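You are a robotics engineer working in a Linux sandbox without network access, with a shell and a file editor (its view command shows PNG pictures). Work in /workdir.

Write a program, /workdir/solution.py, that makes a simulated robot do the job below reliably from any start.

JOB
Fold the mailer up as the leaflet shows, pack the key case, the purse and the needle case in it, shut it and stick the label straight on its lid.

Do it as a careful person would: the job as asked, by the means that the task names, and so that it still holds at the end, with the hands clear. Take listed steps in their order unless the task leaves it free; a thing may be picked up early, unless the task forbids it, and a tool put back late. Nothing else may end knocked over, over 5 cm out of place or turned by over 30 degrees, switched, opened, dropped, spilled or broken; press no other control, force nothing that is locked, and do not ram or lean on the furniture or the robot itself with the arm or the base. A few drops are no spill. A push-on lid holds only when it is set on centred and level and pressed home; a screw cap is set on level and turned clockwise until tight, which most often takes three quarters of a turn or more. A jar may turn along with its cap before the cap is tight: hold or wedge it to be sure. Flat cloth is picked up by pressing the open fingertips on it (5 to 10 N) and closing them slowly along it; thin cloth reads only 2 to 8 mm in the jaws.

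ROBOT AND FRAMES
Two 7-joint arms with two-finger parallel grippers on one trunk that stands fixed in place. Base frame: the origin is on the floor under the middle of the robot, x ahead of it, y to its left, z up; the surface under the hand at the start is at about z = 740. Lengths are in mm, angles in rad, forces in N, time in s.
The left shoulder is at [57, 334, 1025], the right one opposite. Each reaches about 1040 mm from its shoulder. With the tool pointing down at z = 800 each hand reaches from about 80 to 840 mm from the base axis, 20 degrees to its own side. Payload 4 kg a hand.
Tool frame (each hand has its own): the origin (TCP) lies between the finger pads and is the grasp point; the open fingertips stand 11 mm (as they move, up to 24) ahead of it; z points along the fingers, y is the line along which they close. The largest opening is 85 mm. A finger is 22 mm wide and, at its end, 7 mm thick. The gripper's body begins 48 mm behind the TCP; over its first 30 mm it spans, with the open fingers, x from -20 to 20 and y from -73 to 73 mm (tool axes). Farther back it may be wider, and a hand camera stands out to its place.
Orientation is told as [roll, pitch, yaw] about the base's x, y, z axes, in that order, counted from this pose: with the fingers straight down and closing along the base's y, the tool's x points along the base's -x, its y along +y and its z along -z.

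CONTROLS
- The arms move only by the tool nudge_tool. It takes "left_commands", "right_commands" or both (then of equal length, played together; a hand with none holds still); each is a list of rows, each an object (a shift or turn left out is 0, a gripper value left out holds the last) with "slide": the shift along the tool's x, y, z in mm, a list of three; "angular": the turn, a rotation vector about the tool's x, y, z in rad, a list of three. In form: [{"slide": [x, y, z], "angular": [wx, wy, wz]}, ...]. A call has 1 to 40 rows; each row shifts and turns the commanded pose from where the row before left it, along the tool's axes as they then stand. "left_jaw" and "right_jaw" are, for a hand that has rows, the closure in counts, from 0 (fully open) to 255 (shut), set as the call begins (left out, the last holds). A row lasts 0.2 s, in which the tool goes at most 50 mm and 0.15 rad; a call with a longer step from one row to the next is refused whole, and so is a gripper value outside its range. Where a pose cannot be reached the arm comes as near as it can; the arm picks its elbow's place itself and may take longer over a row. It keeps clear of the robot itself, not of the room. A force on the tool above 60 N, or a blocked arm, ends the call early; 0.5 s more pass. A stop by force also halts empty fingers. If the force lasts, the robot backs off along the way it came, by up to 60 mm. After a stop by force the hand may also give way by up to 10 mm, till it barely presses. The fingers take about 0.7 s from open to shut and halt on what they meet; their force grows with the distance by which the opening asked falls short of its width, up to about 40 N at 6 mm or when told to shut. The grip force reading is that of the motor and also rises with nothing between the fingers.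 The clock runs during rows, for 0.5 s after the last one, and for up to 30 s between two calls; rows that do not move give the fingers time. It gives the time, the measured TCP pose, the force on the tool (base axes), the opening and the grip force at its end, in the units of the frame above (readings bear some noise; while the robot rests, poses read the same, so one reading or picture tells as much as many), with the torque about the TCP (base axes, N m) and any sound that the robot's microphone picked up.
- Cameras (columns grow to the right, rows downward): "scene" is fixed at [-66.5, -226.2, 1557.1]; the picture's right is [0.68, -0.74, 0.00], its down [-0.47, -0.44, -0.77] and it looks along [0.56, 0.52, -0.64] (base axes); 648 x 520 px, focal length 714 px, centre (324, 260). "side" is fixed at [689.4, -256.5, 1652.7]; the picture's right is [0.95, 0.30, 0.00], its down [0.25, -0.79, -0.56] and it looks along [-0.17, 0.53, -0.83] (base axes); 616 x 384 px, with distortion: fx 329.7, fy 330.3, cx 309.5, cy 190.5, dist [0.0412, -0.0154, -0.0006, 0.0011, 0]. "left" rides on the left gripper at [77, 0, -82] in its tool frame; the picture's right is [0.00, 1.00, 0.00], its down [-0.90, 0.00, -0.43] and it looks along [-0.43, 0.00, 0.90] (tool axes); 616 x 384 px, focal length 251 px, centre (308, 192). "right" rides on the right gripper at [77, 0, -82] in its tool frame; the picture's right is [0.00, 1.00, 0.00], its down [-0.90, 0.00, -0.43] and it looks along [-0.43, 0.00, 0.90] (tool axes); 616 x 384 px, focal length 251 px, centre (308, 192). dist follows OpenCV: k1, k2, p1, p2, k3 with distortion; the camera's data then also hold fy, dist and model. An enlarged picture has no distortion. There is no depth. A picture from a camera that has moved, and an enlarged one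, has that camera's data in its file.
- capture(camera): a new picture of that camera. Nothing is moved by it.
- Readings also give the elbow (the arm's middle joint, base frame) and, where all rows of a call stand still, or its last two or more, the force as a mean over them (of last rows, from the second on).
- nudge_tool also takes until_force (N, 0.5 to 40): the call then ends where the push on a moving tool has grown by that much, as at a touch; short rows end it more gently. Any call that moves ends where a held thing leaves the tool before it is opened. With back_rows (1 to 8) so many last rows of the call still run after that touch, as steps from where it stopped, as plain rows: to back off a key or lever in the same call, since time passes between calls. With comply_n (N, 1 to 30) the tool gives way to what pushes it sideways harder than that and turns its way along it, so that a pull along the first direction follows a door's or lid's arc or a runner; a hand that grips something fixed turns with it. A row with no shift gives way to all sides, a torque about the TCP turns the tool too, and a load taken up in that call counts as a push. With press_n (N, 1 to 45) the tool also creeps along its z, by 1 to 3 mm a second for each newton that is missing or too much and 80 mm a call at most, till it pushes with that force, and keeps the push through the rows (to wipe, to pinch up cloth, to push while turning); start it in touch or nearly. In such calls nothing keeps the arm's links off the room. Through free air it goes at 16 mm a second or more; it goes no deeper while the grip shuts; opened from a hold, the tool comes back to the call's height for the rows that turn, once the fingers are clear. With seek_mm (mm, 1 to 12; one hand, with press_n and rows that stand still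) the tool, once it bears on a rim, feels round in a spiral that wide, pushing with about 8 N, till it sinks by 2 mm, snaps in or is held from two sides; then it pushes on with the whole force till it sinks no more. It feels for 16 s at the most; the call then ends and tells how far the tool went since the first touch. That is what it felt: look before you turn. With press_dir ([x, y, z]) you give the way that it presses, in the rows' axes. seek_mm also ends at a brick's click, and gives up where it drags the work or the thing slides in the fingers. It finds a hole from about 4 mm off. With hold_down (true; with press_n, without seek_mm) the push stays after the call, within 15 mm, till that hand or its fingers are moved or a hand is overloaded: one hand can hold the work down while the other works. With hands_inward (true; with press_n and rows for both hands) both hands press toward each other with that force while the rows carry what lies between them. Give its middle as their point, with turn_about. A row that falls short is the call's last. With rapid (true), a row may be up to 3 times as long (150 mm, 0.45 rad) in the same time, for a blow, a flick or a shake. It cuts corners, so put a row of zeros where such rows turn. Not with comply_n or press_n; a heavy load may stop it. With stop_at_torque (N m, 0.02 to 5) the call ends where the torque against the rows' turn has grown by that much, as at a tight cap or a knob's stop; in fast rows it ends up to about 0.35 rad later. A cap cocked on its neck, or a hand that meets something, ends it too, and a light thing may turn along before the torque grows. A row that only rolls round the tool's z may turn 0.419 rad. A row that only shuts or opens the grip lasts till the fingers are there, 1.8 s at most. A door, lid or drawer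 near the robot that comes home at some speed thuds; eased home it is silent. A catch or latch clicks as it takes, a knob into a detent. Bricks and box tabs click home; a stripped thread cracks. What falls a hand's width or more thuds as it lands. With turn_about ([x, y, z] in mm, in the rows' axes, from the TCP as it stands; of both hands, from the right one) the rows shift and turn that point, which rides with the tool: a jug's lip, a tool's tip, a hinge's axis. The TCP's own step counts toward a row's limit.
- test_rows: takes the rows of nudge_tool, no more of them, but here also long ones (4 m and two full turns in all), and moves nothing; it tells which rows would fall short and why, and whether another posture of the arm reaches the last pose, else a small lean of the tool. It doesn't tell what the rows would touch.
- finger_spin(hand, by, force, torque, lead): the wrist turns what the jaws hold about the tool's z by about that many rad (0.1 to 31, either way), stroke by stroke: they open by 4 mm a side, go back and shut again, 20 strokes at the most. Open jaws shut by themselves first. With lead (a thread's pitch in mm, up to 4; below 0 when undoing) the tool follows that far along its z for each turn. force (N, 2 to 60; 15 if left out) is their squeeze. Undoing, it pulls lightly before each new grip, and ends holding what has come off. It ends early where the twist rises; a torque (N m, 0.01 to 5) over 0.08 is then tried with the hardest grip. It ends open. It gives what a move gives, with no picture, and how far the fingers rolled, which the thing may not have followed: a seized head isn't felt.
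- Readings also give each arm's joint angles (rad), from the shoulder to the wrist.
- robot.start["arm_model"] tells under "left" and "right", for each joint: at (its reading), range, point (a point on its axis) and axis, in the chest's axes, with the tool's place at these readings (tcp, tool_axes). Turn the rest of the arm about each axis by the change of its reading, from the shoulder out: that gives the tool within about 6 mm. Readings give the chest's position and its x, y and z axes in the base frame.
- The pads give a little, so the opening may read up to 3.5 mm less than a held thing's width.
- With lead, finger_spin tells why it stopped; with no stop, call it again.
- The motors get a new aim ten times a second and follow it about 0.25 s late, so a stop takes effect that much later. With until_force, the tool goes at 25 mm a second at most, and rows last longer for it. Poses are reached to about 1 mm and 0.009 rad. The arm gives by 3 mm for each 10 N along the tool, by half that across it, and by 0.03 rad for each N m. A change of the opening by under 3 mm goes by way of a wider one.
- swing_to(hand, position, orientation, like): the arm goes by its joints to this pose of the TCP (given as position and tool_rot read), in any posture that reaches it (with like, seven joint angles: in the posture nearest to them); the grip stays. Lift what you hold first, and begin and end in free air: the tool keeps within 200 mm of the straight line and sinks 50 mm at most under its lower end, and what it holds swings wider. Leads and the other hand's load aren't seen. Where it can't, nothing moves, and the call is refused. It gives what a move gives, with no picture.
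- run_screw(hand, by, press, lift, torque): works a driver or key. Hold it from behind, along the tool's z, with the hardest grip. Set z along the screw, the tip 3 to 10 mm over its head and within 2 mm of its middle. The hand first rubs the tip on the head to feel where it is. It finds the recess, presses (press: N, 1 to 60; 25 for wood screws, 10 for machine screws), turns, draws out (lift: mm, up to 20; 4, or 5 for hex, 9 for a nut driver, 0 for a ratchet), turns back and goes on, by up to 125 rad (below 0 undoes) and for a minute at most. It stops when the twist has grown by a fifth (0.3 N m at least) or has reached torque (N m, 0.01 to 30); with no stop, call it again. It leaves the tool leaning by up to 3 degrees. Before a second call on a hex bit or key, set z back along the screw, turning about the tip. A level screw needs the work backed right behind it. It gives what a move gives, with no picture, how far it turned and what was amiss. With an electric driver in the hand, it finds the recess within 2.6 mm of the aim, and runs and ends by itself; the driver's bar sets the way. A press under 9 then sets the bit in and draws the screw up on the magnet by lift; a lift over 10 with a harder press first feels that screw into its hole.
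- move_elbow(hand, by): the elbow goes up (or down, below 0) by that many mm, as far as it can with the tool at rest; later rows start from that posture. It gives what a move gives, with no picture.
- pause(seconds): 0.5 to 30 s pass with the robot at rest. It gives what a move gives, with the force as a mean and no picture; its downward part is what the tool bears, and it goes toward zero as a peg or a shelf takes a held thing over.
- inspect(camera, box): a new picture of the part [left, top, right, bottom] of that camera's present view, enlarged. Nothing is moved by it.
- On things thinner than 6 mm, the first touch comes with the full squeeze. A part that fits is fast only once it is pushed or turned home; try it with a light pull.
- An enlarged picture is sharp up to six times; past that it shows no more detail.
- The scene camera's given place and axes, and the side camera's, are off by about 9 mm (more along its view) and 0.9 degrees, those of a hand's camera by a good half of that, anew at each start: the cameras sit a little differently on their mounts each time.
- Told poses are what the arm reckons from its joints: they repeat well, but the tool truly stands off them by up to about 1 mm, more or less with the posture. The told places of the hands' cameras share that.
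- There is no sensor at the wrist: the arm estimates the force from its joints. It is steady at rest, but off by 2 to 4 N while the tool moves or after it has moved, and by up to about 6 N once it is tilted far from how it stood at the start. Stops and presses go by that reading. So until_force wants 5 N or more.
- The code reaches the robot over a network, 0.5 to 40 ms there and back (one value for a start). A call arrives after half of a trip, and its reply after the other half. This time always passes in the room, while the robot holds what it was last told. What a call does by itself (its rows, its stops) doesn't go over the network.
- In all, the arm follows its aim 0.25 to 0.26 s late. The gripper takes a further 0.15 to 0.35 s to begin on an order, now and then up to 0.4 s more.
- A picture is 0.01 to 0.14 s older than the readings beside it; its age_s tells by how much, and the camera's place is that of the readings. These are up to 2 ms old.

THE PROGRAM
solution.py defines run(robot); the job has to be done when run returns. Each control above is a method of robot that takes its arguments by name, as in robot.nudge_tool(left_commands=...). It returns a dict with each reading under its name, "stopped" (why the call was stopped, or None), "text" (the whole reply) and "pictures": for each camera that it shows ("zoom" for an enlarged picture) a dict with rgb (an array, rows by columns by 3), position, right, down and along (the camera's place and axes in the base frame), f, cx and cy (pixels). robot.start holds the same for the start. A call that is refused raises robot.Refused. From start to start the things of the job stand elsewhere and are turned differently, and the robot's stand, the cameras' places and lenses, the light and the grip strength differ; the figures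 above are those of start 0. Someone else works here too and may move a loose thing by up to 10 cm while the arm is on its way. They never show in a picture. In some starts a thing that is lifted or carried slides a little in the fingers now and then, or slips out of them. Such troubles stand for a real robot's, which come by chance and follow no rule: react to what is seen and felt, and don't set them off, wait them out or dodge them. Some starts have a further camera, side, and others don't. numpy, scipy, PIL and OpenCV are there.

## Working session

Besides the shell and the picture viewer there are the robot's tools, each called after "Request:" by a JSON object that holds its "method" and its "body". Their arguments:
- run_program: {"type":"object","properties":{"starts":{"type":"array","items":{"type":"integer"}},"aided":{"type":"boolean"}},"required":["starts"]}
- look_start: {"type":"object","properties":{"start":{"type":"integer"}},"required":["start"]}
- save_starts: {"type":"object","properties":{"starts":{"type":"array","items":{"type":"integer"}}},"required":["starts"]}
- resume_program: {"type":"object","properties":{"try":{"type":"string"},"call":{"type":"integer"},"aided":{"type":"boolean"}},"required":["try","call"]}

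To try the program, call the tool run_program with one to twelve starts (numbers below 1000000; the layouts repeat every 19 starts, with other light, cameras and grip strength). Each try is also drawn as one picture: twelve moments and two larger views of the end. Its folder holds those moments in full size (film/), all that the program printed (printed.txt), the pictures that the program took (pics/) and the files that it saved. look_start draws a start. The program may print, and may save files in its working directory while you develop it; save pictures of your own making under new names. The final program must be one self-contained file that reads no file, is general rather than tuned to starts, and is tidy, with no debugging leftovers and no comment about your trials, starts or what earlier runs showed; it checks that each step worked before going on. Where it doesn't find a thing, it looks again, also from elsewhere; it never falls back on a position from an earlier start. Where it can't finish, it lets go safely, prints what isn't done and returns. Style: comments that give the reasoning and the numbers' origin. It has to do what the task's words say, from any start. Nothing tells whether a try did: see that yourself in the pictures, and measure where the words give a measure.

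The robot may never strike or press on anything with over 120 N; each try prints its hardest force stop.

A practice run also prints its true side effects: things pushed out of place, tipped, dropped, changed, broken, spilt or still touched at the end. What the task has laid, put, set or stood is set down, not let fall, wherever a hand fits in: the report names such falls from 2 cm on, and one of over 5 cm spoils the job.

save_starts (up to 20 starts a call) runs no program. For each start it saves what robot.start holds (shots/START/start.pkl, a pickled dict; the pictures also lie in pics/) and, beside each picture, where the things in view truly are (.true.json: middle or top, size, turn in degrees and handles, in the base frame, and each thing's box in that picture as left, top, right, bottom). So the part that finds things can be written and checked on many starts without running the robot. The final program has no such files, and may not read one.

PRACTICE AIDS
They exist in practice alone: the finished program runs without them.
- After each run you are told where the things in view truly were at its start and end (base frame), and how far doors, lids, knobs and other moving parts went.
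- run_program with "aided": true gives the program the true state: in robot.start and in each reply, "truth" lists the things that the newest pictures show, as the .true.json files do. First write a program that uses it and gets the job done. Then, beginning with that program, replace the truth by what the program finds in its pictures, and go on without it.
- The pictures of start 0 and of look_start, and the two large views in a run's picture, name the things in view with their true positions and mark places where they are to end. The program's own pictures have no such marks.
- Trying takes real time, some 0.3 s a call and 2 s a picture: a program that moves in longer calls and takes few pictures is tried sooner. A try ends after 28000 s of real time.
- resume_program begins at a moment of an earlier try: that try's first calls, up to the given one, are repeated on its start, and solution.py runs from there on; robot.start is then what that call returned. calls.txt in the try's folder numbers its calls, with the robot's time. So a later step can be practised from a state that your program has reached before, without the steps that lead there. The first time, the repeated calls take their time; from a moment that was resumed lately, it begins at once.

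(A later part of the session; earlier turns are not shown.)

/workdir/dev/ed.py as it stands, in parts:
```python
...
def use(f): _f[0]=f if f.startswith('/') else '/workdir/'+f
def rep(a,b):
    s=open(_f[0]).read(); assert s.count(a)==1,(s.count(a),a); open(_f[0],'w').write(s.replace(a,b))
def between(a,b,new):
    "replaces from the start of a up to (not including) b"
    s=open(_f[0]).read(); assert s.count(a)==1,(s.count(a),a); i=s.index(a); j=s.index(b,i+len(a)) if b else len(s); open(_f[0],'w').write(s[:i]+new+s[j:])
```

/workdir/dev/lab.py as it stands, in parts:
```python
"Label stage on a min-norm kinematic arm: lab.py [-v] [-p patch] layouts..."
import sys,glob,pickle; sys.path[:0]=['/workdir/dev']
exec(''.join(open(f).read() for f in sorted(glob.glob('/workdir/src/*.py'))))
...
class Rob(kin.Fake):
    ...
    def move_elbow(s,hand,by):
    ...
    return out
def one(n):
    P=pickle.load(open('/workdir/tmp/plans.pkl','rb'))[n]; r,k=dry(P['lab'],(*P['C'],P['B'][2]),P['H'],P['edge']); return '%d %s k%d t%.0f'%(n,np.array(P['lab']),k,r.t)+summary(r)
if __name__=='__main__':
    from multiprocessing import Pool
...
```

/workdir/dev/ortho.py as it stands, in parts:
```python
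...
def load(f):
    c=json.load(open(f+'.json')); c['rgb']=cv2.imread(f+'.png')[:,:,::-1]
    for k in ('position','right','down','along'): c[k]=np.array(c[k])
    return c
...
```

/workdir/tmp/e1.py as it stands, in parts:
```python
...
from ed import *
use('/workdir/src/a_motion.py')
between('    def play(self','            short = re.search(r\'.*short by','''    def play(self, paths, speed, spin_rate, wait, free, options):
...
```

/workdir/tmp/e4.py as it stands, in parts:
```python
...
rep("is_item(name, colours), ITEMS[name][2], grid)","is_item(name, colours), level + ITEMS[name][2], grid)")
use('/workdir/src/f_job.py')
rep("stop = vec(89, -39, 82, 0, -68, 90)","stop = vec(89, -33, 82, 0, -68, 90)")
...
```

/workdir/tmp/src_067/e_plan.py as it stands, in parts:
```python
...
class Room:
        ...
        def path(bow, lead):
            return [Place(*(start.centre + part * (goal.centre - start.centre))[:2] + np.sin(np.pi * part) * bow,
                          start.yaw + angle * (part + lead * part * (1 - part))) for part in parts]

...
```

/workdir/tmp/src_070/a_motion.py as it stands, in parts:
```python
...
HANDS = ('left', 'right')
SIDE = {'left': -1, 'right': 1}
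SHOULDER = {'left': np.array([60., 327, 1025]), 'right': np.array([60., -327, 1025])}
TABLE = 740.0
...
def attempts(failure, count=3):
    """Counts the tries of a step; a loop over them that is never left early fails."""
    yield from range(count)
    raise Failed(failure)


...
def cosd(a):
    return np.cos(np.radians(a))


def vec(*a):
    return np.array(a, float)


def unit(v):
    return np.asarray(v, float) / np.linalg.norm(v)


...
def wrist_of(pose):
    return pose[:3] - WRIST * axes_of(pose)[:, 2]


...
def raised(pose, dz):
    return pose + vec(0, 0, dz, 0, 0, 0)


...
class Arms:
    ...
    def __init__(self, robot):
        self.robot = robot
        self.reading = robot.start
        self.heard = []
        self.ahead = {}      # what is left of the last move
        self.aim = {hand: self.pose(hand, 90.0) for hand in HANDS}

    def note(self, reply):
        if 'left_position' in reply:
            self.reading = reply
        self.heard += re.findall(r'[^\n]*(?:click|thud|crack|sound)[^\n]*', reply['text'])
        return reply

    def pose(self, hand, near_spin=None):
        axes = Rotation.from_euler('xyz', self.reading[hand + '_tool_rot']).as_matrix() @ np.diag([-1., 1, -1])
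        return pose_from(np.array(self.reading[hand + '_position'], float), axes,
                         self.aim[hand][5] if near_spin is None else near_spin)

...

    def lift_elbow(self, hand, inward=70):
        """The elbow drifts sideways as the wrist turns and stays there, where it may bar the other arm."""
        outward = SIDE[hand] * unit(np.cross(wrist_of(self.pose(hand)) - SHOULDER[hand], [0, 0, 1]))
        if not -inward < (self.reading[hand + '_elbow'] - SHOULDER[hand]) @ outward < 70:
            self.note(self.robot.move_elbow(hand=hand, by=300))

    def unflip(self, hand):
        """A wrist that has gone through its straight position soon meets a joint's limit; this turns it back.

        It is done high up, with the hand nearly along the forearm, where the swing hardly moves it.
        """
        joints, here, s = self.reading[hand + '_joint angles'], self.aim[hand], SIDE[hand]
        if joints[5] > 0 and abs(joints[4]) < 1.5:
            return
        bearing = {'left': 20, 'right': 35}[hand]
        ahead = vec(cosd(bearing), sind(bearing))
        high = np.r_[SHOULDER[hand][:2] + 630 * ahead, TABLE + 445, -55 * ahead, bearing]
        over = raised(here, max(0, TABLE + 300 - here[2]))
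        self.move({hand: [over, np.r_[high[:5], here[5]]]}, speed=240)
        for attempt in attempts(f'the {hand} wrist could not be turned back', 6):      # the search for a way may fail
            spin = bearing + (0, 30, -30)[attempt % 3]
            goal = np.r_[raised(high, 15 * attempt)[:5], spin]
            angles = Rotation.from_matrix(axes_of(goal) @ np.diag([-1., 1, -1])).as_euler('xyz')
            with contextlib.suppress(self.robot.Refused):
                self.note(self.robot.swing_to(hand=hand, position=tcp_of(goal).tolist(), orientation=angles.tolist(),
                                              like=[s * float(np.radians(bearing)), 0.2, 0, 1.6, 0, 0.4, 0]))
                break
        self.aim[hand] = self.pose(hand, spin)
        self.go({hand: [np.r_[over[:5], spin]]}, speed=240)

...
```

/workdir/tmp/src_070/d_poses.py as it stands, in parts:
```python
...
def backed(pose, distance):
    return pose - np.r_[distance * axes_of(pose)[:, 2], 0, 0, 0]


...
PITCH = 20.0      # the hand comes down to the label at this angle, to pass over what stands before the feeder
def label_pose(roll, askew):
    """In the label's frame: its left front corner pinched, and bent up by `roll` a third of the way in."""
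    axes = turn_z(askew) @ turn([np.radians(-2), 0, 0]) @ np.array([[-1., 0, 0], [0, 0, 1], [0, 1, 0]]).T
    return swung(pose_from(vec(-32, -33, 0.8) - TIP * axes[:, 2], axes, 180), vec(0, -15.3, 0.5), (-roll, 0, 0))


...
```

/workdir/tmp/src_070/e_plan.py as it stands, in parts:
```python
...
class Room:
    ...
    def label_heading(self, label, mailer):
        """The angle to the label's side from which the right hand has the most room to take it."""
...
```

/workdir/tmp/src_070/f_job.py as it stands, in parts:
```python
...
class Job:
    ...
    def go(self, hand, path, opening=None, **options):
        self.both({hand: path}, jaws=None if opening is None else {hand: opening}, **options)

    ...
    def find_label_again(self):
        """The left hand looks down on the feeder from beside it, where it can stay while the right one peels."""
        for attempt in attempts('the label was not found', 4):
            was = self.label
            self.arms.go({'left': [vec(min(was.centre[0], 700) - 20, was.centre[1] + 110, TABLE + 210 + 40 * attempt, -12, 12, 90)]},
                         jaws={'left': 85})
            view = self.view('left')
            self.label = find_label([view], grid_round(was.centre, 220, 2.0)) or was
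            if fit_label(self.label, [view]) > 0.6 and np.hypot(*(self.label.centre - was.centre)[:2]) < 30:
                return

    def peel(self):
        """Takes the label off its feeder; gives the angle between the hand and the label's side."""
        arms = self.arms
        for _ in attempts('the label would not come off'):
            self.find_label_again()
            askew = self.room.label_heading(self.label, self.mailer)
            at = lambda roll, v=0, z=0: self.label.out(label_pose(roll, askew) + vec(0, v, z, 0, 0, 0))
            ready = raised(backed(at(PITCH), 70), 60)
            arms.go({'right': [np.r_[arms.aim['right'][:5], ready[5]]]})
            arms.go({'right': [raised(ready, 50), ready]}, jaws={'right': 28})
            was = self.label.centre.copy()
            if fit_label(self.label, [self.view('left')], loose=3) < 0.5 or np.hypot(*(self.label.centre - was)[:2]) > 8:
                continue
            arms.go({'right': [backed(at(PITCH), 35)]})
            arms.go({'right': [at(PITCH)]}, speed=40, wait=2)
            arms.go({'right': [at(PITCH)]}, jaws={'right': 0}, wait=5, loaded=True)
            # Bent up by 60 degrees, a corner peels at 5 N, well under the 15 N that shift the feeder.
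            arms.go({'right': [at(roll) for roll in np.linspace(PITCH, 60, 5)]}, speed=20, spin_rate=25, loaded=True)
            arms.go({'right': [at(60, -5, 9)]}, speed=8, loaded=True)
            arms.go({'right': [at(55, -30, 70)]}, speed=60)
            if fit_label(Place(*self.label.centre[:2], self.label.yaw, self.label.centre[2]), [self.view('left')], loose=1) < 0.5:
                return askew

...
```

```bash
cd /workdir && cp -r src tmp/src_070b && python - <<'E'
import sys; sys.path.insert(0,'/workdir/dev')
from ed import *
use('src/a_motion.py')
between('''    def lift_elbow(self, hand, inward=70):''','''    def unflip''','''    def lift_elbow(self, hand, inward=70):
        """The elbow drifts sideways as the wrist turns and stays there, where it may bar the other arm.

        This takes it back up, or down to the angle in `elbow_out` once it has drifted out.
        """
        line = unit(wrist_of(self.pose(hand)) - SHOULDER[hand])
        outward = SIDE[hand] * unit(np.cross(line, [0, 0, 1]))
        upward = SIDE[hand] * np.cross(outward, line)
        out, up = np.array([outward, upward]) @ (self.reading[hand + '_elbow'] - SHOULDER[hand])
        if self.elbow_out[hand] and out > 30:
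            by = (np.hypot(out, up) * cosd(self.elbow_out[hand]) - up) * upward[2]
        else:
            by = 0 if -inward < out < 70 else 300
        if abs(by) > 25:
            self.note(self.robot.move_elbow(hand=hand, by=float(by)))

''')
rep('''        self.ahead = {}      # what is left of the last move
''','''        self.ahead = {}      # what is left of the last move
        self.elbow_out = dict.fromkeys(HANDS, 0)
''')
use('src/f_job.py')
rep('''        arms = self.arms
        for _ in attempts('the label would not come off'):
''','''        arms = self.arms
        # With the elbow out the wrist stays bent sideways, so it can't flip as the hand tilts up and down.
        arms.elbow_out['right'] = 50
        for _ in attempts('the label would not come off'):
''')
E
python dev/lab.py -v 9 0 2>&1 | cut -c1-250;  python dev/lab.py 2>&1 | cut -c1-250
```

```text
9 [695. -72. -91.] k10 t80 | peel sw -9..100 J4 1.15..2.24 J5 -0.3..2.7 J6 0.79..1.76 J7 -1.6..0.4 elbow z 1122 y -391 miss 0 hands 0 | stick sw 38..56 J4 1.23..1.90 J5 1.6..2.5 J6 0.88..1.70 J7 -0.8..-0.2 elbow z 1065 y -333 miss 0 hands 36
0 [676. -28. -54.] k0 t79 | peel sw -9..102 J4 1.15..2.38 J5 -0.3..3.0 J6 0.46..1.78 J7 -1.6..1.0 elbow z 995 y -541 miss 0 hands 5 | stick sw 43..62 J4 0.95..1.77 J5 1.6..2.3 J6 1.00..1.76 J7 -0.7..0.4 elbow z 1037 y -406 miss 0 hands 38
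peel nudge [573.  -8. 934.] [  0. -10.  86.] [ 279. -141. 1330.] [0.73, 0.75, 0.5, 1.19, -0.53, 1.23, -1.83] sw -20
peel nudge [573.  -8. 934.] [ -7.  -7. 129.] [ 309. -205. 1340.] [0.49, 0.72, 0.0, 1.18, -0.17, 1.15, -1.33] sw 1
peel nudge [573.  -8. 934.] [-10.  -1. 170.] [ 345. -263. 1327.] [0.25, 0.78, -0.48, 1.17, 0.21, 1.16, -0.83] sw 21
peel elbow -54 [573.  -8. 934.] [-10.  -1. 170.] [ 401. -325. 1272.] [0.04, 0.96, -1.08, 1.15, 0.72, 1.3, -1.14] sw 50
peel nudge [573.  -8. 934.] [  -8.    6. -148.] [ 451. -347. 1181.] [-0.01, 1.21, -1.59, 1.15, 1.19, 1.57, -0.61] sw 82
peel elbow 93 [573.  -8. 934.] [  -8.    6. -148.] [ 399. -324. 1274.] [0.04, 0.95, -1.06, 1.15, 0.71, 1.29, -0.39] sw 50
peel nudge [573.  -8. 934.] [  2.  10. -84.] [ 470. -336. 1122.] [0.02, 1.35, -1.87, 1.15, 1.44, 1.76, 0.44] sw 100
peel nudge [573. -31. 953.] [ 35.   7. -82.] [ 455. -391. 1158.] [-0.12, 1.26, -1.79, 1.8, 1.84, 1.6, -0.01] sw 88
peel elbow 156 [573. -31. 953.] [ 35.   7. -82.] [ 361. -376. 1315.] [-0.12, 0.82, -1.27, 1.8, 1.52, 1.01, -0.06] sw 49
peel nudge [578. -54. 917.] [ 68.   3. -82.] [ 410. -288. 1255.] [0.14, 1.0, -0.93, 2.24, 2.45, 1.54, -0.94] sw 44
peel nudge [610. -48. 844.] [ 68.   3. -82.] [ 444. -276. 1187.] [0.16, 1.19, -0.81, 2.13, 2.62, 1.55, -0.97] sw 44
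peel nudge [642. -43. 831.] [ 68.   3. -82.] [ 449. -282. 1177.] [0.14, 1.21, -0.78, 2.03, 2.66, 1.46, -0.94] sw 44
peel nudge [661. -43. 852.] [ 28.   9. -86.] [ 413. -360. 1251.] [-0.06, 1.01, -1.03, 1.55, 1.46, 0.84, 0.12] sw 48
peel nudge [628. -43. 920.] [ 33.   8. -86.] [ 371. -364. 1306.] [-0.08, 0.85, -1.08, 1.68, 1.47, 0.86, 0.01] sw 44
stick nudge [582. 131. 923.] [ 57.   5. -84.] [ 358. -164. 1271.] [0.53, 0.96, -0.84, 1.65, 1.96, 1.22, -0.64] sw 38
stick elbow -37 [582. 131. 923.] [ 57.   5. -84.] [ 395. -181. 1232.] [0.44, 1.07, -1.05, 1.64, 2.06, 1.38, -0.56] sw 51
stick nudge [551. 246. 857.] [ 88.  -0. -84.] [ 319.   -4. 1082.] [0.92, 1.44, -0.68, 1.25, 2.44, 1.7, -0.78] sw 41
stick nudge [550. 246. 834.] [ 58.   5. -85.] [ 365.  -61. 1134.] [0.74, 1.32, -0.97, 1.28, 2.14, 1.43, -0.57] sw 54
stick nudge [553. 246. 840.] [ 52.   6. -86.] [ 374.  -76. 1144.] [0.7, 1.3, -1.03, 1.25, 2.05, 1.38, -0.48] sw 56
stick nudge [533. 243. 855.] [ 52.   6. -86.] [ 368.  -76. 1157.] [0.71, 1.26, -1.05, 1.3, 2.03, 1.42, -0.51] sw 56
stick nudge [458.  82. 973.] [ 52.   6. -86.] [ 361. -202. 1290.] [0.43, 0.9, -1.26, 1.9, 1.81, 1.57, -0.7] sw 52
peel nudge [573.  -8. 934.] [  0. -10.  86.] [ 279. -141. 1330.] [0.73, 0.75, 0.5, 1.19, -0.53, 1.23, -1.83] sw -20
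peel nudge [573.  -8. 934.] [ -4.  -9. 108.] [ 294. -176. 1339.] [0.6, 0.73, 0.24, 1.19, -0.34, 1.18, -1.57] sw -9
peel nudge [573.  -8. 934.] [-10.  -0. 174.] [ 349. -269. 1324.] [0.23, 0.79, -0.53, 1.16, 0.25, 1.16, -0.8] sw 23
peel elbow -51 [573.  -8. 934.] [-10.  -0. 174.] [ 400. -324. 1273.] [0.04, 0.95, -1.07, 1.15, 0.71, 1.29, -1.07] sw 50
peel nudge [573.  -8. 934.] [  -7.    7. -142.] [ 452. -347. 1177.] [-0.01, 1.22, -1.61, 1.15, 1.2, 1.58, -0.52] sw 83
peel elbow 97 [573.  -8. 934.] [  -7.    7. -142.] [ 399. -324. 1274.] [0.04, 0.95, -1.06, 1.15, 0.71, 1.29, -0.3] sw 50
peel nudge [573.  -8. 934.] [  -4.    9. -120.] [ 426. -341. 1233.] [-0.0, 1.07, -1.33, 1.15, 0.95, 1.41, -0.03] sw 65
peel elbow 41 [573.  -8. 934.] [  -4.    9. -120.] [ 399. -323. 1274.] [0.05, 0.95, -1.06, 1.15, 0.7, 1.29, 0.09] sw 49
peel nudge [573.  -8. 934.] [  6.   8. -54.] [ 471. -334. 1115.] [0.02, 1.37, -1.9, 1.15, 1.46, 1.78, 0.96] sw 102
peel nudge [565. -41. 953.] [ 37.   4. -53.] [ 455. -461. 1092.] [-0.29, 1.42, -1.97, 1.87, 1.81, 1.48, 0.6] sw 102
peel elbow 225 [565. -41. 953.] [ 37.   4. -53.] [ 339. -444. 1318.] [-0.36, 0.81, -1.29, 1.87, 1.39, 0.65, 0.6] sw 49
peel nudge [561. -72. 917.] [ 68.   0. -54.] [ 422. -537. 1081.] [-0.49, 1.45, -1.45, 2.38, 2.8, 1.21, -0.04] sw 81
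peel nudge [587. -53. 844.] [ 68.   0. -54.] [ 433. -523. 1004.] [-0.45, 1.64, -1.31, 2.26, 3.01, 1.17, -0.01] sw 83
peel nudge [613. -34. 831.] [ 68.   0. -54.] [ 441. -508.  995.] [-0.41, 1.65, -1.3, 2.15, 3.02, 1.11, -0.01] sw 84
peel nudge [629. -23. 852.] [ 28.   0. -54.] [ 440. -408. 1189.] [-0.18, 1.18, -1.34, 1.59, 1.55, 0.99, 0.72] sw 67
peel nudge [602. -42. 920.] [ 33.   0. -54.] [ 406. -445. 1236.] [-0.29, 1.06, -1.44, 1.74, 1.54, 0.98, 0.65] sw 66
stick nudge [574. 118. 924.] [ 52.  -6. -79.] [ 396. -192. 1237.] [0.41, 1.06, -1.11, 1.62, 1.95, 1.39, -0.26] sw 53
stick nudge [551. 250. 857.] [ 88.  -0. -94.] [ 289.   22. 1053.] [1.01, 1.51, -0.7, 0.98, 2.33, 1.74, -0.66] sw 43
stick nudge [550. 251. 834.] [ 58.  -0. -94.] [ 335.  -22. 1108.] [0.86, 1.38, -0.98, 1.01, 2.04, 1.55, -0.43] sw 56
stick nudge [553. 250. 840.] [ 52.  -0. -94.] [ 343.  -33. 1118.] [0.83, 1.36, -1.04, 0.98, 1.97, 1.52, -0.34] sw 58
stick nudge [533. 252. 855.] [ 52.  -0. -94.] [ 337.  -31. 1130.] [0.85, 1.33, -1.05, 1.01, 1.95, 1.56, -0.36] sw 58
stick nudge [458. 107. 974.] [ 52.  -0. -94.] [ 355. -141. 1259.] [0.6, 1.0, -1.23, 1.64, 1.75, 1.76, -0.6] sw 56
0 [676. -28. -54.] k0 t79 | peel sw -9..102 J4 1.15..2.38 J5 -0.3..3.0 J6 0.46..1.78 J7 -1.6..1.0 elbow z 995 y -541 miss 0 hands 5 | stick sw 43..62 J4 0.95..1.77 J5 1.6..2.3 J6 1.00..1.76 J7 -0.7..0.4 elbow z 1037 y -406 miss 0 hands 38
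1 [719.  -3. -98.] k20 t79 | peel sw -9..99 J4 1.15..2.06 J5 -0.3..2.7 J6 0.73..1.75 J7 -1.6..0.4 elbow z 1124 y -372 miss 0 hands 8 | stick sw 40..55 J4 1.44..2.12 J5 1.7..2.6 J6 0.80..1.67 J7 -0.9..-0.3 elbow z 1080 y -305 miss 0 hands 29
2 [775.  88. -72.] k15 t79 | peel sw -9..83 J4 0.94..1.90 J5 -0.3..2.9 J6 0.50..1.58 J7 -1.6..0.9 elbow z 1005 y -412 miss 0 hands 42 | stick sw 43..60 J4 1.30..2.02 J5 1.5..2.6 J6 0.86..1.70 J7 -0.8..0.4 elbow z 1069 y -304 miss 0 hands 29
3 [576.   4. -78.] k5 t83 | peel sw -6..99 J4 1.29..2.41 J5 -0.3..2.6 J6 0.92..1.79 J7 -1.8..0.5 elbow z 1123 y -368 miss 0 hands 20 | stick sw 39..55 J4 0.82..1.84 J5 1.6..2.3 J6 1.05..1.73 J7 -0.7..-0.3 elbow z 1029 y -277 miss 0 hands 37
4 [ 728.  -20. -128.] k30 t80 | peel sw -9..99 J4 1.15..1.71 J5 -0.3..2.3 J6 0.87..1.75 J7 -1.6..0.1 elbow z 1126 y -347 miss 0 hands 0 | stick sw 42..53 J4 1.52..2.29 J5 1.8..2.8 J6 0.96..1.61 J7 -0.9..-0.7 elbow z 1089 y -328 miss 0 hands 0
5 [ 587.   20. -124.] k25 t80 | peel sw -9..99 J4 1.15..1.78 J5 -0.3..2.0 J6 1.07..1.75 J7 -1.6..0.1 elbow z 1126 y -347 miss 0 hands 0 | stick sw 40..52 J4 1.53..2.21 J5 1.7..2.7 J6 1.14..1.63 J7 -0.9..-0.7 elbow z 1091 y -294 miss 0 hands 13
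6 [733. -69. -87.] k-5 t79 | peel sw -8..103 J4 1.15..1.98 J5 -0.3..2.4 J6 1.03..1.80 J7 -1.6..0.3 elbow z 1112 y -349 miss 0 hands 0 | stick sw 38..56 J4 0.77..1.50 J5 1.5..2.2 J6 1.16..1.80 J7 -0.6..0.0 elbow z 1021 y -272 miss 0 hands 30
7 [584.  -4. -72.] k0 t80 | peel sw -9..83 J4 1.15..2.44 J5 -0.3..2.6 J6 0.97..1.82 J7 -1.6..0.7 elbow z 1167 y -396 miss 0 hands 16 | stick sw 40..56 J4 0.95..1.85 J5 1.6..2.3 J6 1.08..1.72 J7 -0.7..-0.2 elbow z 1041 y -285 miss 0 hands 32
8 [670.  39. -60.] k10 t80 | peel sw -9..103 J4 1.10..2.28 J5 -0.3..3.0 J6 0.37..1.78 J7 -1.6..1.0 elbow z 998 y -494 miss 0 hands 33 | stick sw 43..62 J4 1.14..1.84 J5 1.6..2.5 J6 0.91..1.67 J7 -0.7..0.4 elbow z 1055 y -374 miss 0 hands 30
9 [695. -72. -91.] k10 t80 | peel sw -9..100 J4 1.15..2.24 J5 -0.3..2.7 J6 0.79..1.76 J7 -1.6..0.4 elbow z 1122 y -391 miss 0 hands 0 | stick sw 38..56 J4 1.23..1.90 J5 1.6..2.5 J6 0.88..1.70 J7 -0.8..-0.2 elbow z 1065 y -333 miss 0 hands 36
10 [ 672.  -24. -120.] k25 t80 | peel sw -9..100 J4 1.15..1.89 J5 -0.3..2.3 J6 0.91..1.76 J7 -1.6..0.1 elbow z 1122 y -347 miss 0 hands 0 | stick sw 41..53 J4 1.53..2.21 J5 1.8..2.7 J6 1.02..1.64 J7 -0.9..-0.7 elbow z 1087 y -296 miss 0 hands 0
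11 [ 641.   -2. -107.] k25 t79 | peel sw -9..98 J4 1.15..2.15 J5 -0.4..2.5 J6 0.75..1.74 J7 -1.6..0.4 elbow z 1127 y -360 miss 0 hands 6 | stick sw 40..54 J4 1.53..2.21 J5 1.8..2.7 J6 0.88..1.64 J7 -0.9..-0.7 elbow z 1087 y -296 miss 0 hands 30
12 [652.   0. -78.] k5 t79 | peel sw -9..102 J4 1.15..2.29 J5 -0.3..2.7 J6 0.87..1.78 J7 -1.6..0.6 elbow z 1116 y -381 miss 0 hands 12 | stick sw 40..57 J4 1.10..1.78 J5 1.6..2.4 J6 0.98..1.72 J7 -0.8..-0.1 elbow z 1054 y -292 miss 0 hands 37
13 [ 785.  -23. -117.] k25 t80 | peel sw -9..102 J4 1.15..1.71 J5 -0.3..2.4 J6 0.83..1.79 J7 -1.6..0.2 elbow z 1115 y -347 miss 0 hands 0 | stick sw 42..54 J4 1.38..2.21 J5 1.7..2.7 J6 0.89..1.65 J7 -0.9..-0.3 elbow z 1085 y -297 miss 0 hands 0
14 [600. -50. -90.] k15 t80 | peel sw -9..100 J4 1.15..2.47 J5 -0.3..2.7 J6 0.75..1.81 J7 -1.6..0.5 elbow z 1123 y -396 miss 0 hands 0 | stick sw 40..57 J4 1.34..2.02 J5 1.7..2.5 J6 0.85..1.69 J7 -0.8..-0.4 elbow z 1072 y -334 miss 0 hands 29
15 [ 758.   -6. -104.] k20 t80 | peel sw -9..98 J4 1.15..1.89 J5 -0.4..2.6 J6 0.76..1.74 J7 -1.6..0.4 elbow z 1128 y -356 miss 0 hands 0 | stick sw 38..56 J4 1.44..2.12 J5 1.6..2.6 J6 0.83..1.67 J7 -0.9..-0.2 elbow z 1080 y -290 miss 0 hands 32
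16 [768.  -4. -90.] k20 t78 | peel sw -9..103 J4 1.15..2.02 J5 -0.3..2.9 J6 0.66..1.79 J7 -1.6..0.6 elbow z 1107 y -398 miss 0 hands 23 | stick sw 38..52 J4 1.44..2.12 J5 1.6..2.6 J6 0.75..1.64 J7 -0.9..0.1 elbow z 1090 y -342 miss 0 hands 27
17 [604.  60. -66.] k5 t81 | peel sw -10..99 J4 1.00..2.38 J5 -0.3..2.8 J6 0.81..1.75 J7 -1.7..0.8 elbow z 1125 y -374 miss 0 hands 16 | stick sw 39..56 J4 0.76..1.73 J5 1.6..2.3 J6 0.93..1.64 J7 -0.6..0.0 elbow z 1022 y -278 miss 0 hands 31
18 [641.  30. -69.] k-5 t81 | peel sw -9..84 J4 1.13..2.23 J5 -0.3..2.6 J6 1.01..1.62 J7 -1.6..0.7 elbow z 1172 y -372 miss 0 hands 12 | stick sw 39..55 J4 0.70..1.62 J5 1.6..2.2 J6 1.15..1.78 J7 -0.6..0.0 elbow z 1015 y -250 miss 0 hands 37
```

```bash
cd /workdir && python - <<'E'
import sys; sys.path.insert(0,'/workdir/dev')
from ed import *
use('src/f_job.py')
between('''        # With the elbow out the wrist stays bent''','''            was = self.label.centre.copy()''','''        for _ in attempts('the label would not come off'):
            self.find_label_again()
            askew = self.room.label_heading(self.label, self.mailer)
            at = lambda roll, v=0, z=0: self.label.out(label_pose(roll, askew) + vec(0, v, z, 0, 0, 0))
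            ready = raised(backed(at(PITCH), 70), 60)
            # With the elbow out the wrist stays bent sideways, so it can't flip as the hand tilts up and down.
            arms.go({'right': [np.r_[arms.aim['right'][:5], ready[5]]]})
            arms.elbow_out['right'] = 45
            for pose in (raised(ready, 50), ready):
                arms.lift_elbow('right')
                arms.go({'right': [pose]}, jaws={'right': 28})
''')
rep('''            arms.go({'right': [backed(at(PITCH), 35)]})
''','''            arms.go({'left': [arms.aim['left'] + vec(0, 70, 90, 0, 0, 0)], 'right': [backed(at(PITCH), 35)]})
''')
rep('''"""The left hand looks down on the feeder from beside it, where it can stay while the right one peels."""''','''"""The left hand looks down on the feeder from beside it, where it can stay while the right one comes near."""''')
E
python dev/lab.py 2>&1 | cut -c1-250
python - <<'E'
import glob,json
for n in range(19):
    T={}
    for f in glob.glob(f'/workdir/shots/{n}/pics/*.true.json'):
        for t in json.load(open(f))['things']: T[t['name']]=t
    print(n,[(k,[int(x) for x in t['centre'][:2]],int(t['foot_top_z'][1])) for k,t in T.items() if 'centre' in t and 'foot_top_z' in t and t['foot_top_z'][1]>830 and t['centre'][1]<100])
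E
```

```text
0 [676. -28. -54.] k0 t81 | peel sw -9..75 J4 1.15..2.38 J5 -0.3..3.1 J6 0.37..1.30 J7 -1.6..1.2 elbow z 1038 y -537 miss 0 hands 5 | stick sw 32..48 J4 0.95..1.77 J5 1.5..2.2 J6 0.79..1.66 J7 -0.7..0.4 elbow z 1055 y -382 miss 0 hands 35
1 [719.  -3. -98.] k20 t80 | peel sw -9..55 J4 1.15..2.06 J5 -0.3..2.7 J6 0.59..1.46 J7 -1.6..0.7 elbow z 1154 y -341 miss 0 hands 27 | stick sw 36..49 J4 1.44..2.12 J5 1.7..2.6 J6 0.86..1.63 J7 -0.9..-0.3 elbow z 1095 y -312 miss 0 hands 27
2 [775.  88. -72.] k15 t82 | peel sw -25..75 J4 0.98..1.90 J5 -0.3..3.0 J6 -0.78..1.21 J7 -1.6..1.2 elbow z 1134 y -409 miss 0 hands 109 | stick sw -123..-22 J4 1.34..2.07 J5 1.6..2.2 J6 -0.49..0.01 J7 -2.6..-1.1 elbow z 798 y -93 miss 0 hands 34
3 [576.   4. -78.] k5 t81 | peel sw -6..48 J4 1.30..2.41 J5 -0.3..2.6 J6 0.44..1.79 J7 -1.8..0.8 elbow z 1178 y -347 miss 0 hands 22 | stick sw 29..45 J4 0.82..1.84 J5 1.6..2.1 J6 1.04..1.64 J7 -0.7..-0.3 elbow z 1043 y -276 miss 0 hands 35
4 [ 728.  -20. -128.] k30 t79 | peel sw -9..61 J4 1.15..1.71 J5 -0.3..2.4 J6 0.94..1.63 J7 -1.6..0.3 elbow z 1137 y -323 miss 0 hands 10 | stick sw 43..57 J4 1.51..2.29 J5 1.9..2.8 J6 1.09..1.62 J7 -0.9..-0.6 elbow z 1086 y -330 miss 0 hands 25
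5 [ 587.   20. -124.] k25 t79 | peel sw -9..59 J4 1.15..1.78 J5 -0.3..2.1 J6 0.98..1.86 J7 -1.6..0.3 elbow z 1152 y -322 miss 0 hands 0 | stick sw 40..55 J4 1.53..2.21 J5 1.8..2.7 J6 1.14..1.64 J7 -0.9..-0.7 elbow z 1090 y -294 miss 0 hands 30
6 [733. -69. -87.] k-5 t79 | peel sw -8..57 J4 1.15..1.98 J5 -0.3..2.5 J6 0.91..1.61 J7 -1.6..0.6 elbow z 1162 y -330 miss 0 hands 0 | stick sw 37..53 J4 0.77..1.50 J5 1.6..2.2 J6 1.28..1.74 J7 -0.6..0.0 elbow z 1026 y -287 miss 0 hands 39
7 [584.  -4. -72.] k0 t77 | peel sw -9..51 J4 1.16..2.44 J5 -0.3..2.6 J6 0.36..1.80 J7 -1.6..1.0 elbow z 1171 y -368 miss 0 hands 16 | stick sw 30..46 J4 0.95..1.85 J5 1.6..2.1 J6 1.06..1.65 J7 -0.8..-0.2 elbow z 1057 y -283 miss 0 hands 38
8 [670.  39. -60.] k10 t82 | peel sw -9..78 J4 1.11..2.28 J5 -0.3..3.1 J6 0.35..1.32 J7 -1.6..1.2 elbow z 1057 y -494 miss 0 hands 33 | stick sw 17..52 J4 1.14..1.84 J5 1.4..2.4 J6 0.46..1.63 J7 -0.8..0.5 elbow z 1067 y -336 miss 0 hands 36
9 [695. -72. -91.] k10 t80 | peel sw -9..51 J4 1.15..2.24 J5 -0.3..2.7 J6 0.61..1.58 J7 -1.6..0.7 elbow z 1167 y -372 miss 0 hands 0 | stick sw 34..48 J4 1.23..1.90 J5 1.6..2.3 J6 0.93..1.64 J7 -0.9..-0.2 elbow z 1082 y -340 miss 0 hands 33
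10 [ 672.  -24. -120.] k25 t79 | peel sw -9..59 J4 1.15..1.89 J5 -0.3..2.3 J6 0.90..1.72 J7 -1.6..0.4 elbow z 1154 y -330 miss 0 hands 4 | stick sw 41..55 J4 1.53..2.21 J5 1.8..2.7 J6 1.15..1.64 J7 -0.9..-0.6 elbow z 1088 y -296 miss 0 hands 30
11 [ 641.   -2. -107.] k25 t80 | peel sw -9..54 J4 1.15..2.15 J5 -0.4..2.5 J6 0.67..1.70 J7 -1.6..0.7 elbow z 1162 y -343 miss 0 hands 11 | stick sw 39..51 J4 1.53..2.21 J5 1.9..2.7 J6 1.00..1.63 J7 -0.9..-0.6 elbow z 1093 y -301 miss 0 hands 27
12 [652.   0. -78.] k5 t79 | peel sw -9..50 J4 1.15..2.29 J5 -0.3..2.7 J6 0.53..1.56 J7 -1.6..0.9 elbow z 1183 y -349 miss 0 hands 12 | stick sw 35..52 J4 1.10..1.78 J5 1.5..2.3 J6 0.89..1.68 J7 -0.8..-0.1 elbow z 1064 y -280 miss 0 hands 35
13 [ 785.  -23. -117.] k25 t79 | peel sw -9..62 J4 1.15..1.70 J5 -0.3..2.5 J6 0.91..1.45 J7 -1.6..0.4 elbow z 1136 y -325 miss 0 hands 0 | stick sw 41..56 J4 1.37..2.21 J5 1.8..2.7 J6 1.00..1.64 J7 -0.9..-0.3 elbow z 1087 y -301 miss 0 hands 27
14 [600. -50. -90.] k15 t79 | peel sw -9..50 J4 1.15..2.47 J5 -0.3..2.7 J6 0.48..1.80 J7 -1.6..0.8 elbow z 1169 y -380 miss 0 hands 0 | stick sw 32..45 J4 1.35..2.02 J5 1.7..2.4 J6 0.82..1.61 J7 -0.9..-0.4 elbow z 1096 y -330 miss 0 hands 34
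15 [ 758.   -6. -104.] k20 t80 | peel sw -9..59 J4 1.16..1.89 J5 -0.4..2.6 J6 0.74..1.43 J7 -1.6..0.7 elbow z 1147 y -326 miss 0 hands 24 | stick sw 38..53 J4 1.44..2.12 J5 1.7..2.6 J6 0.94..1.64 J7 -0.9..-0.2 elbow z 1090 y -305 miss 0 hands 29
16 [768.  -4. -90.] k20 t82 | peel sw -9..55 J4 1.15..2.03 J5 -0.3..2.9 J6 0.46..1.30 J7 -1.6..0.8 elbow z 1146 y -383 miss 0 hands 26 | stick sw 20..52 J4 1.44..2.12 J5 1.4..2.6 J6 0.37..1.65 J7 -0.9..0.1 elbow z 1089 y -303 miss 0 hands 32
17 [604.  60. -66.] k5 t80 | peel sw -10..57 J4 1.00..2.38 J5 -0.3..2.8 J6 0.59..1.56 J7 -1.7..1.0 elbow z 1164 y -345 miss 0 hands 16 | stick sw 34..51 J4 0.76..1.74 J5 1.5..2.2 J6 0.84..1.56 J7 -0.6..0.0 elbow z 1029 y -268 miss 0 hands 37
18 [641.  30. -69.] k-5 t78 | peel sw -9..47 J4 1.14..2.23 J5 -0.3..2.6 J6 0.44..1.58 J7 -1.6..1.0 elbow z 1186 y -329 miss 0 hands 29 | stick sw 27..43 J4 0.70..1.62 J5 1.5..2.0 J6 1.09..1.63 J7 -0.6..0.0 elbow z 1029 y -244 miss 0 hands 34
0 []
1 []
2 [('pocket wall', [534, -205], 860), ('leather gusset', [593, -153], 860)]
3 [('leather gusset', [493, -153], 860)]
4 []
5 [('leather gusset', [543, -153], 860), ('pocket wall', [484, -205], 860)]
6 []
7 [('leather gusset', [593, -153], 860)]
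8 [('leather gusset', [543, -153], 860)]
9 []
10 [('leather gusset', [543, -203], 860), ('pocket wall', [484, -255], 860)]
11 [('leather gusset', [543, -153], 860)]
12 []
13 []
14 []
15 []
16 []
17 [('leather gusset', [543, -103], 860), ('pocket wall', [484, -155], 860)]
18 [('pocket wall', [534, -155], 860), ('leather gusset', [593, -103], 860)]
```

```bash
cd /workdir && python - <<'E'
import sys; sys.path.insert(0,'/workdir/dev')
from ed import *
use('src/f_job.py')
between('''        for _ in attempts('the label would not come off'):''','''            was = self.label.centre.copy()''','''        for _ in attempts('the label would not come off'):
            arms.go({'right': [vec(440, -110, TABLE + 240, 0, 0, 90)]})
            self.find_label_again()
            askew = self.room.label_heading(self.label, self.mailer)
            at = lambda roll, v=0, z=0: self.label.out(label_pose(roll, askew) + vec(0, v, z, 0, 0, 0))
            ready = raised(backed(at(PITCH), 70), 60)
            # With the elbow out the wrist stays bent sideways, so it can't flip as the hand tilts up and down.
            arms.elbow_out['right'] = EO
            for pose in (raised(ready, 50), ready):
                arms.lift_elbow('right')
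                arms.go({'right': [pose]}, jaws={'right': 28})
''')
rep("            arms.go({'right': [vec(440, -110, TABLE + 240, 0, 0, 90)]})\n","            arms.go({'right': [np.r_[440, -110, TABLE + 240, 0, 0, spin] for spin in (arms.aim['right'][5], 90)]})\n")
use('dev/lab.py')
rep("def one(n):\n","def one(n):\n    globals()['EO']=int(os.environ.get('EO',55))\n")
rep("import sys,glob,pickle;","import os,sys,glob,pickle;")
E
for e in 55 65; do EO=$e python dev/lab.py 2>&1 | cut -c1-250; done
```

```text
0 [676. -28. -54.] k0 t79 | peel sw -19..75 J4 1.29..2.38 J5 -0.5..3.1 J6 0.54..1.46 J7 -1.9..0.8 elbow z 1038 y -527 miss 0 hands 125 | stick sw 41..61 J4 0.95..1.77 J5 1.5..2.4 J6 0.79..1.80 J7 -0.7..0.4 elbow z 1032 y -382 miss 0 hands 38
1 [719.  -3. -98.] k20 t80 | peel sw -19..65 J4 1.29..2.06 J5 -0.5..2.7 J6 0.93..1.55 J7 -1.9..0.4 elbow z 1122 y -402 miss 0 hands 70 | stick sw 44..59 J4 1.44..2.12 J5 1.8..2.7 J6 1.01..1.68 J7 -0.8..-0.2 elbow z 1075 y -329 miss 0 hands 29
2 [775.  88. -72.] k15 t78 | peel sw -19..61 J4 0.95..1.91 J5 -0.5..2.9 J6 0.30..1.46 J7 -1.9..0.9 elbow z 1102 y -416 miss 0 hands 112 | stick sw -8..40 J4 1.31..2.04 J5 1.2..2.0 J6 0.35..1.21 J7 -1.2..0.5 elbow z 1127 y -271 miss 0 hands 31
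3 [576.   4. -78.] k5 t85 | peel sw -15..60 J4 1.39..2.40 J5 -0.4..2.6 J6 0.94..1.91 J7 -2.1..0.6 elbow z 1142 y -412 miss 0 hands 92 | stick sw 38..54 J4 0.82..1.84 J5 1.7..2.2 J6 1.24..1.71 J7 -0.7..-0.3 elbow z 1030 y -291 miss 0 hands 35
4 [ 728.  -20. -128.] k30 t82 | peel sw -19..71 J4 1.29..1.76 J5 -0.5..2.5 J6 1.16..1.74 J7 -1.9..0.4 elbow z 1107 y -402 miss 0 hands 21 | stick sw 45..67 J4 1.51..2.29 J5 2.0..2.9 J6 1.12..1.63 J7 -0.9..-0.6 elbow z 1081 y -333 miss 0 hands 22
5 [ 587.   20. -124.] k25 t80 | peel sw -19..71 J4 1.29..1.83 J5 -0.5..2.2 J6 1.22..2.00 J7 -1.9..0.4 elbow z 1117 y -402 miss 0 hands 39 | stick sw 48..67 J4 1.52..2.21 J5 1.9..2.8 J6 1.24..1.68 J7 -0.8..-0.6 elbow z 1066 y -303 miss 0 hands 27
6 [733. -69. -87.] k-5 t80 | peel sw -19..66 J4 1.27..1.98 J5 -0.5..2.5 J6 1.12..1.73 J7 -1.9..0.4 elbow z 1130 y -402 miss 0 hands 50 | stick sw 44..62 J4 0.77..1.50 J5 1.7..2.3 J6 1.40..1.86 J7 -0.6..0.0 elbow z 1015 y -297 miss 0 hands 34
7 [584.  -4. -72.] k0 t78 | peel sw -19..59 J4 1.29..2.44 J5 -0.5..2.7 J6 0.89..1.91 J7 -1.9..0.4 elbow z 1138 y -408 miss 0 hands 96 | stick sw 38..54 J4 0.95..1.85 J5 1.7..2.3 J6 1.23..1.71 J7 -0.7..-0.2 elbow z 1044 y -297 miss 0 hands 35
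8 [670.  39. -60.] k10 t80 | peel sw -20..72 J4 1.25..2.28 J5 -0.5..3.1 J6 0.46..1.46 J7 -1.9..0.8 elbow z 1057 y -480 miss 0 hands 124 | stick sw 17..60 J4 1.14..1.84 J5 1.4..2.5 J6 0.46..1.69 J7 -0.7..0.5 elbow z 1050 y -336 miss 0 hands 30
9 [695. -72. -91.] k10 t80 | peel sw -19..62 J4 1.29..2.24 J5 -0.5..2.7 J6 0.98..1.68 J7 -1.9..0.4 elbow z 1133 y -407 miss 0 hands 76 | stick sw 42..57 J4 1.23..1.90 J5 1.7..2.5 J6 1.10..1.70 J7 -0.8..-0.1 elbow z 1065 y -361 miss 0 hands 36
10 [ 672.  -24. -120.] k25 t80 | peel sw -19..71 J4 1.29..1.90 J5 -0.5..2.4 J6 1.17..1.85 J7 -1.9..0.4 elbow z 1119 y -402 miss 0 hands 48 | stick sw 49..67 J4 1.52..2.21 J5 1.9..2.8 J6 1.25..1.68 J7 -0.8..-0.6 elbow z 1064 y -303 miss 0 hands 30
11 [ 641.   -2. -107.] k25 t79 | peel sw -19..66 J4 1.29..2.14 J5 -0.5..2.6 J6 0.99..1.81 J7 -1.9..0.4 elbow z 1130 y -402 miss 0 hands 64 | stick sw 46..61 J4 1.52..2.21 J5 2.0..2.8 J6 1.16..1.67 J7 -0.8..-0.6 elbow z 1073 y -315 miss 0 hands 24
12 [652.   0. -78.] k5 t79 | peel sw -19..61 J4 1.29..2.28 J5 -0.5..2.7 J6 0.87..1.69 J7 -1.9..0.4 elbow z 1133 y -405 miss 0 hands 88 | stick sw 39..55 J4 1.10..1.78 J5 1.7..2.3 J6 1.14..1.70 J7 -0.8..-0.1 elbow z 1058 y -307 miss 0 hands 35
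13 [ 785.  -23. -117.] k25 t80 | peel sw -19..72 J4 1.19..1.75 J5 -0.5..2.6 J6 1.06..1.56 J7 -1.9..0.4 elbow z 1103 y -402 miss 0 hands 0 | stick sw 49..67 J4 1.37..2.21 J5 1.9..2.8 J6 1.14..1.68 J7 -0.8..-0.3 elbow z 1064 y -313 miss 0 hands 27
14 [600. -50. -90.] k15 t80 | peel sw -19..58 J4 1.29..2.47 J5 -0.5..2.7 J6 0.94..1.90 J7 -1.9..0.4 elbow z 1135 y -421 miss 0 hands 83 | stick sw 40..55 J4 1.34..2.02 J5 1.8..2.5 J6 1.04..1.68 J7 -0.9..-0.4 elbow z 1077 y -356 miss 0 hands 34
15 [ 758.   -6. -104.] k20 t80 | peel sw -19..69 J4 1.26..1.90 J5 -0.5..2.7 J6 0.99..1.52 J7 -1.9..0.4 elbow z 1116 y -402 miss 0 hands 27 | stick sw 45..63 J4 1.44..2.12 J5 1.8..2.7 J6 1.07..1.69 J7 -0.8..-0.2 elbow z 1071 y -318 miss 0 hands 27
16 [768.  -4. -90.] k20 t80 | peel sw -19..59 J4 1.24..2.02 J5 -0.5..2.9 J6 0.63..1.46 J7 -1.9..0.5 elbow z 1114 y -423 miss 0 hands 69 | stick sw 43..61 J4 1.44..2.12 J5 1.6..2.7 J6 0.72..1.70 J7 -0.8..0.1 elbow z 1067 y -338 miss 0 hands 32
17 [604.  60. -66.] k5 t80 | peel sw -21..53 J4 1.16..2.38 J5 -0.5..2.8 J6 0.78..1.59 J7 -1.9..0.4 elbow z 1151 y -424 miss 0 hands 108 | stick sw 39..61 J4 0.76..1.73 J5 1.6..2.4 J6 0.90..1.72 J7 -0.6..0.0 elbow z 1014 y -276 miss 0 hands 31
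18 [641.  30. -69.] k-5 t79 | peel sw -19..62 J4 1.27..2.23 J5 -0.5..2.6 J6 0.96..1.75 J7 -1.9..0.4 elbow z 1134 y -402 miss 0 hands 93 | stick sw 40..57 J4 0.70..1.62 J5 1.7..2.2 J6 1.32..1.80 J7 -0.6..0.0 elbow z 1013 y -263 miss 0 hands 39
0 [676. -28. -54.] k0 t81 | peel sw -19..77 J4 1.29..2.38 J5 -0.5..3.1 J6 0.66..1.53 J7 -1.9..0.8 elbow z 1038 y -539 miss 0 hands 125 | stick sw 41..70 J4 0.94..1.77 J5 1.5..2.5 J6 0.79..1.96 J7 -0.6..0.4 elbow z 1013 y -382 miss 0 hands 38
1 [719.  -3. -98.] k20 t81 | peel sw -19..75 J4 1.29..2.06 J5 -0.5..2.8 J6 1.07..1.64 J7 -1.9..0.4 elbow z 1085 y -416 miss 0 hands 70 | stick sw 51..70 J4 1.44..2.12 J5 1.9..2.8 J6 1.16..1.73 J7 -0.8..-0.2 elbow z 1053 y -339 miss 0 hands 29
2 [775.  88. -72.] k15 t80 | peel sw -19..74 J4 0.95..1.91 J5 -0.5..2.9 J6 0.64..1.53 J7 -1.9..0.9 elbow z 1044 y -436 miss 0 hands 112 | stick sw 25..69 J4 1.30..2.02 J5 1.4..2.7 J6 0.57..1.77 J7 -0.7..0.5 elbow z 1040 y -291 miss 0 hands 31
3 [576.   4. -78.] k5 t86 | peel sw -15..71 J4 1.39..2.40 J5 -0.4..2.7 J6 1.13..2.03 J7 -2.1..0.6 elbow z 1106 y -423 miss 0 hands 92 | stick sw 53..69 J4 0.81..1.84 J5 1.8..2.5 J6 1.40..1.96 J7 -0.6..-0.2 elbow z 1005 y -296 miss 0 hands 35
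4 [ 728.  -20. -128.] k30 t83 | peel sw -19..82 J4 1.29..1.76 J5 -0.5..2.6 J6 1.22..1.84 J7 -1.9..0.4 elbow z 1071 y -403 miss 0 hands 21 | stick sw 52..78 J4 1.51..2.29 J5 2.1..3.0 J6 1.20..1.65 J7 -0.8..-0.5 elbow z 1057 y -342 miss 0 hands 22
5 [ 587.   20. -124.] k25 t82 | peel sw -19..75 J4 1.29..1.83 J5 -0.5..2.3 J6 1.22..2.04 J7 -1.9..0.4 elbow z 1107 y -402 miss 0 hands 39 | stick sw 51..71 J4 1.52..2.21 J5 1.9..2.8 J6 1.27..1.69 J7 -0.8..-0.6 elbow z 1059 y -303 miss 0 hands 27
6 [733. -69. -87.] k-5 t81 | peel sw -19..76 J4 1.27..1.98 J5 -0.5..2.6 J6 1.22..1.84 J7 -1.9..0.4 elbow z 1092 y -409 miss 0 hands 50 | stick sw 52..72 J4 0.76..1.50 J5 1.8..2.4 J6 1.53..1.99 J7 -0.6..0.0 elbow z 1001 y -304 miss 0 hands 34
7 [584.  -4. -72.] k0 t81 | peel sw -19..69 J4 1.29..2.44 J5 -0.5..2.7 J6 1.20..2.01 J7 -1.9..0.4 elbow z 1106 y -426 miss 0 hands 96 | stick sw 53..69 J4 0.94..1.85 J5 1.7..2.5 J6 1.39..1.95 J7 -0.6..-0.2 elbow z 1014 y -303 miss 0 hands 35
8 [670.  39. -60.] k10 t82 | peel sw -20..77 J4 1.25..2.28 J5 -0.5..3.1 J6 0.47..1.53 J7 -1.9..0.8 elbow z 1057 y -499 miss 0 hands 124 | stick sw 17..70 J4 1.14..1.84 J5 1.4..2.6 J6 0.46..1.82 J7 -0.6..0.5 elbow z 1027 y -336 miss 0 hands 30
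9 [695. -72. -91.] k10 t81 | peel sw -19..73 J4 1.29..2.23 J5 -0.5..2.8 J6 1.17..1.77 J7 -1.9..0.4 elbow z 1094 y -422 miss 0 hands 76 | stick sw 49..68 J4 1.23..1.90 J5 1.8..2.6 J6 1.26..1.76 J7 -0.7..-0.1 elbow z 1046 y -372 miss 0 hands 36
10 [ 672.  -24. -120.] k25 t81 | peel sw -19..82 J4 1.29..1.90 J5 -0.5..2.5 J6 1.22..1.97 J7 -1.9..0.4 elbow z 1082 y -404 miss 0 hands 48 | stick sw 57..78 J4 1.52..2.21 J5 2.0..2.9 J6 1.34..1.71 J7 -0.7..-0.5 elbow z 1039 y -306 miss 0 hands 30
11 [ 641.   -2. -107.] k25 t81 | peel sw -19..78 J4 1.29..2.14 J5 -0.5..2.7 J6 1.22..1.93 J7 -1.9..0.4 elbow z 1089 y -413 miss 0 hands 64 | stick sw 54..73 J4 1.52..2.21 J5 2.0..2.9 J6 1.31..1.70 J7 -0.7..-0.5 elbow z 1047 y -322 miss 0 hands 24
12 [652.   0. -78.] k5 t82 | peel sw -19..71 J4 1.29..2.28 J5 -0.5..2.8 J6 1.18..1.79 J7 -1.9..0.4 elbow z 1097 y -423 miss 0 hands 88 | stick sw 54..70 J4 1.10..1.78 J5 1.8..2.6 J6 1.30..1.90 J7 -0.6..-0.1 elbow z 1024 y -316 miss 0 hands 35
13 [ 785.  -23. -117.] k25 t82 | peel sw -19..81 J4 1.19..1.75 J5 -0.5..2.7 J6 1.16..1.65 J7 -1.9..0.4 elbow z 1072 y -405 miss 0 hands 0 | stick sw 56..76 J4 1.37..2.21 J5 2.0..2.9 J6 1.25..1.71 J7 -0.7..-0.2 elbow z 1042 y -318 miss 0 hands 27
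14 [600. -50. -90.] k15 t83 | peel sw -19..70 J4 1.29..2.47 J5 -0.5..2.8 J6 1.12..2.01 J7 -1.9..0.4 elbow z 1100 y -431 miss 0 hands 83 | stick sw 54..70 J4 1.34..2.02 J5 1.8..2.7 J6 1.23..1.77 J7 -0.7..-0.4 elbow z 1039 y -368 miss 0 hands 34
15 [ 758.   -6. -104.] k20 t81 | peel sw -19..78 J4 1.26..1.90 J5 -0.5..2.7 J6 1.12..1.61 J7 -1.9..0.4 elbow z 1080 y -411 miss 0 hands 27 | stick sw 53..73 J4 1.44..2.12 J5 1.9..2.8 J6 1.20..1.73 J7 -0.7..-0.1 elbow z 1048 y -325 miss 0 hands 27
16 [768.  -4. -90.] k20 t81 | peel sw -19..71 J4 1.24..2.02 J5 -0.5..2.9 J6 0.82..1.52 J7 -1.9..0.4 elbow z 1069 y -432 miss 0 hands 69 | stick sw 55..71 J4 1.44..2.12 J5 1.7..2.8 J6 0.91..1.75 J7 -0.7..0.1 elbow z 1040 y -360 miss 0 hands 32
17 [604.  60. -66.] k5 t81 | peel sw -21..67 J4 1.16..2.38 J5 -0.5..2.9 J6 1.07..1.71 J7 -1.9..0.4 elbow z 1090 y -434 miss 0 hands 108 | stick sw 53..70 J4 0.76..1.73 J5 1.7..2.5 J6 1.19..1.86 J7 -0.5..0.0 elbow z 1000 y -296 miss 0 hands 31
18 [641.  30. -69.] k-5 t81 | peel sw -19..71 J4 1.27..2.23 J5 -0.5..2.7 J6 1.21..1.85 J7 -1.9..0.4 elbow z 1099 y -417 miss 0 hands 93 | stick sw 48..66 J4 0.69..1.62 J5 1.8..2.4 J6 1.45..1.91 J7 -0.5..0.0 elbow z 1002 y -268 miss 0 hands 39
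```

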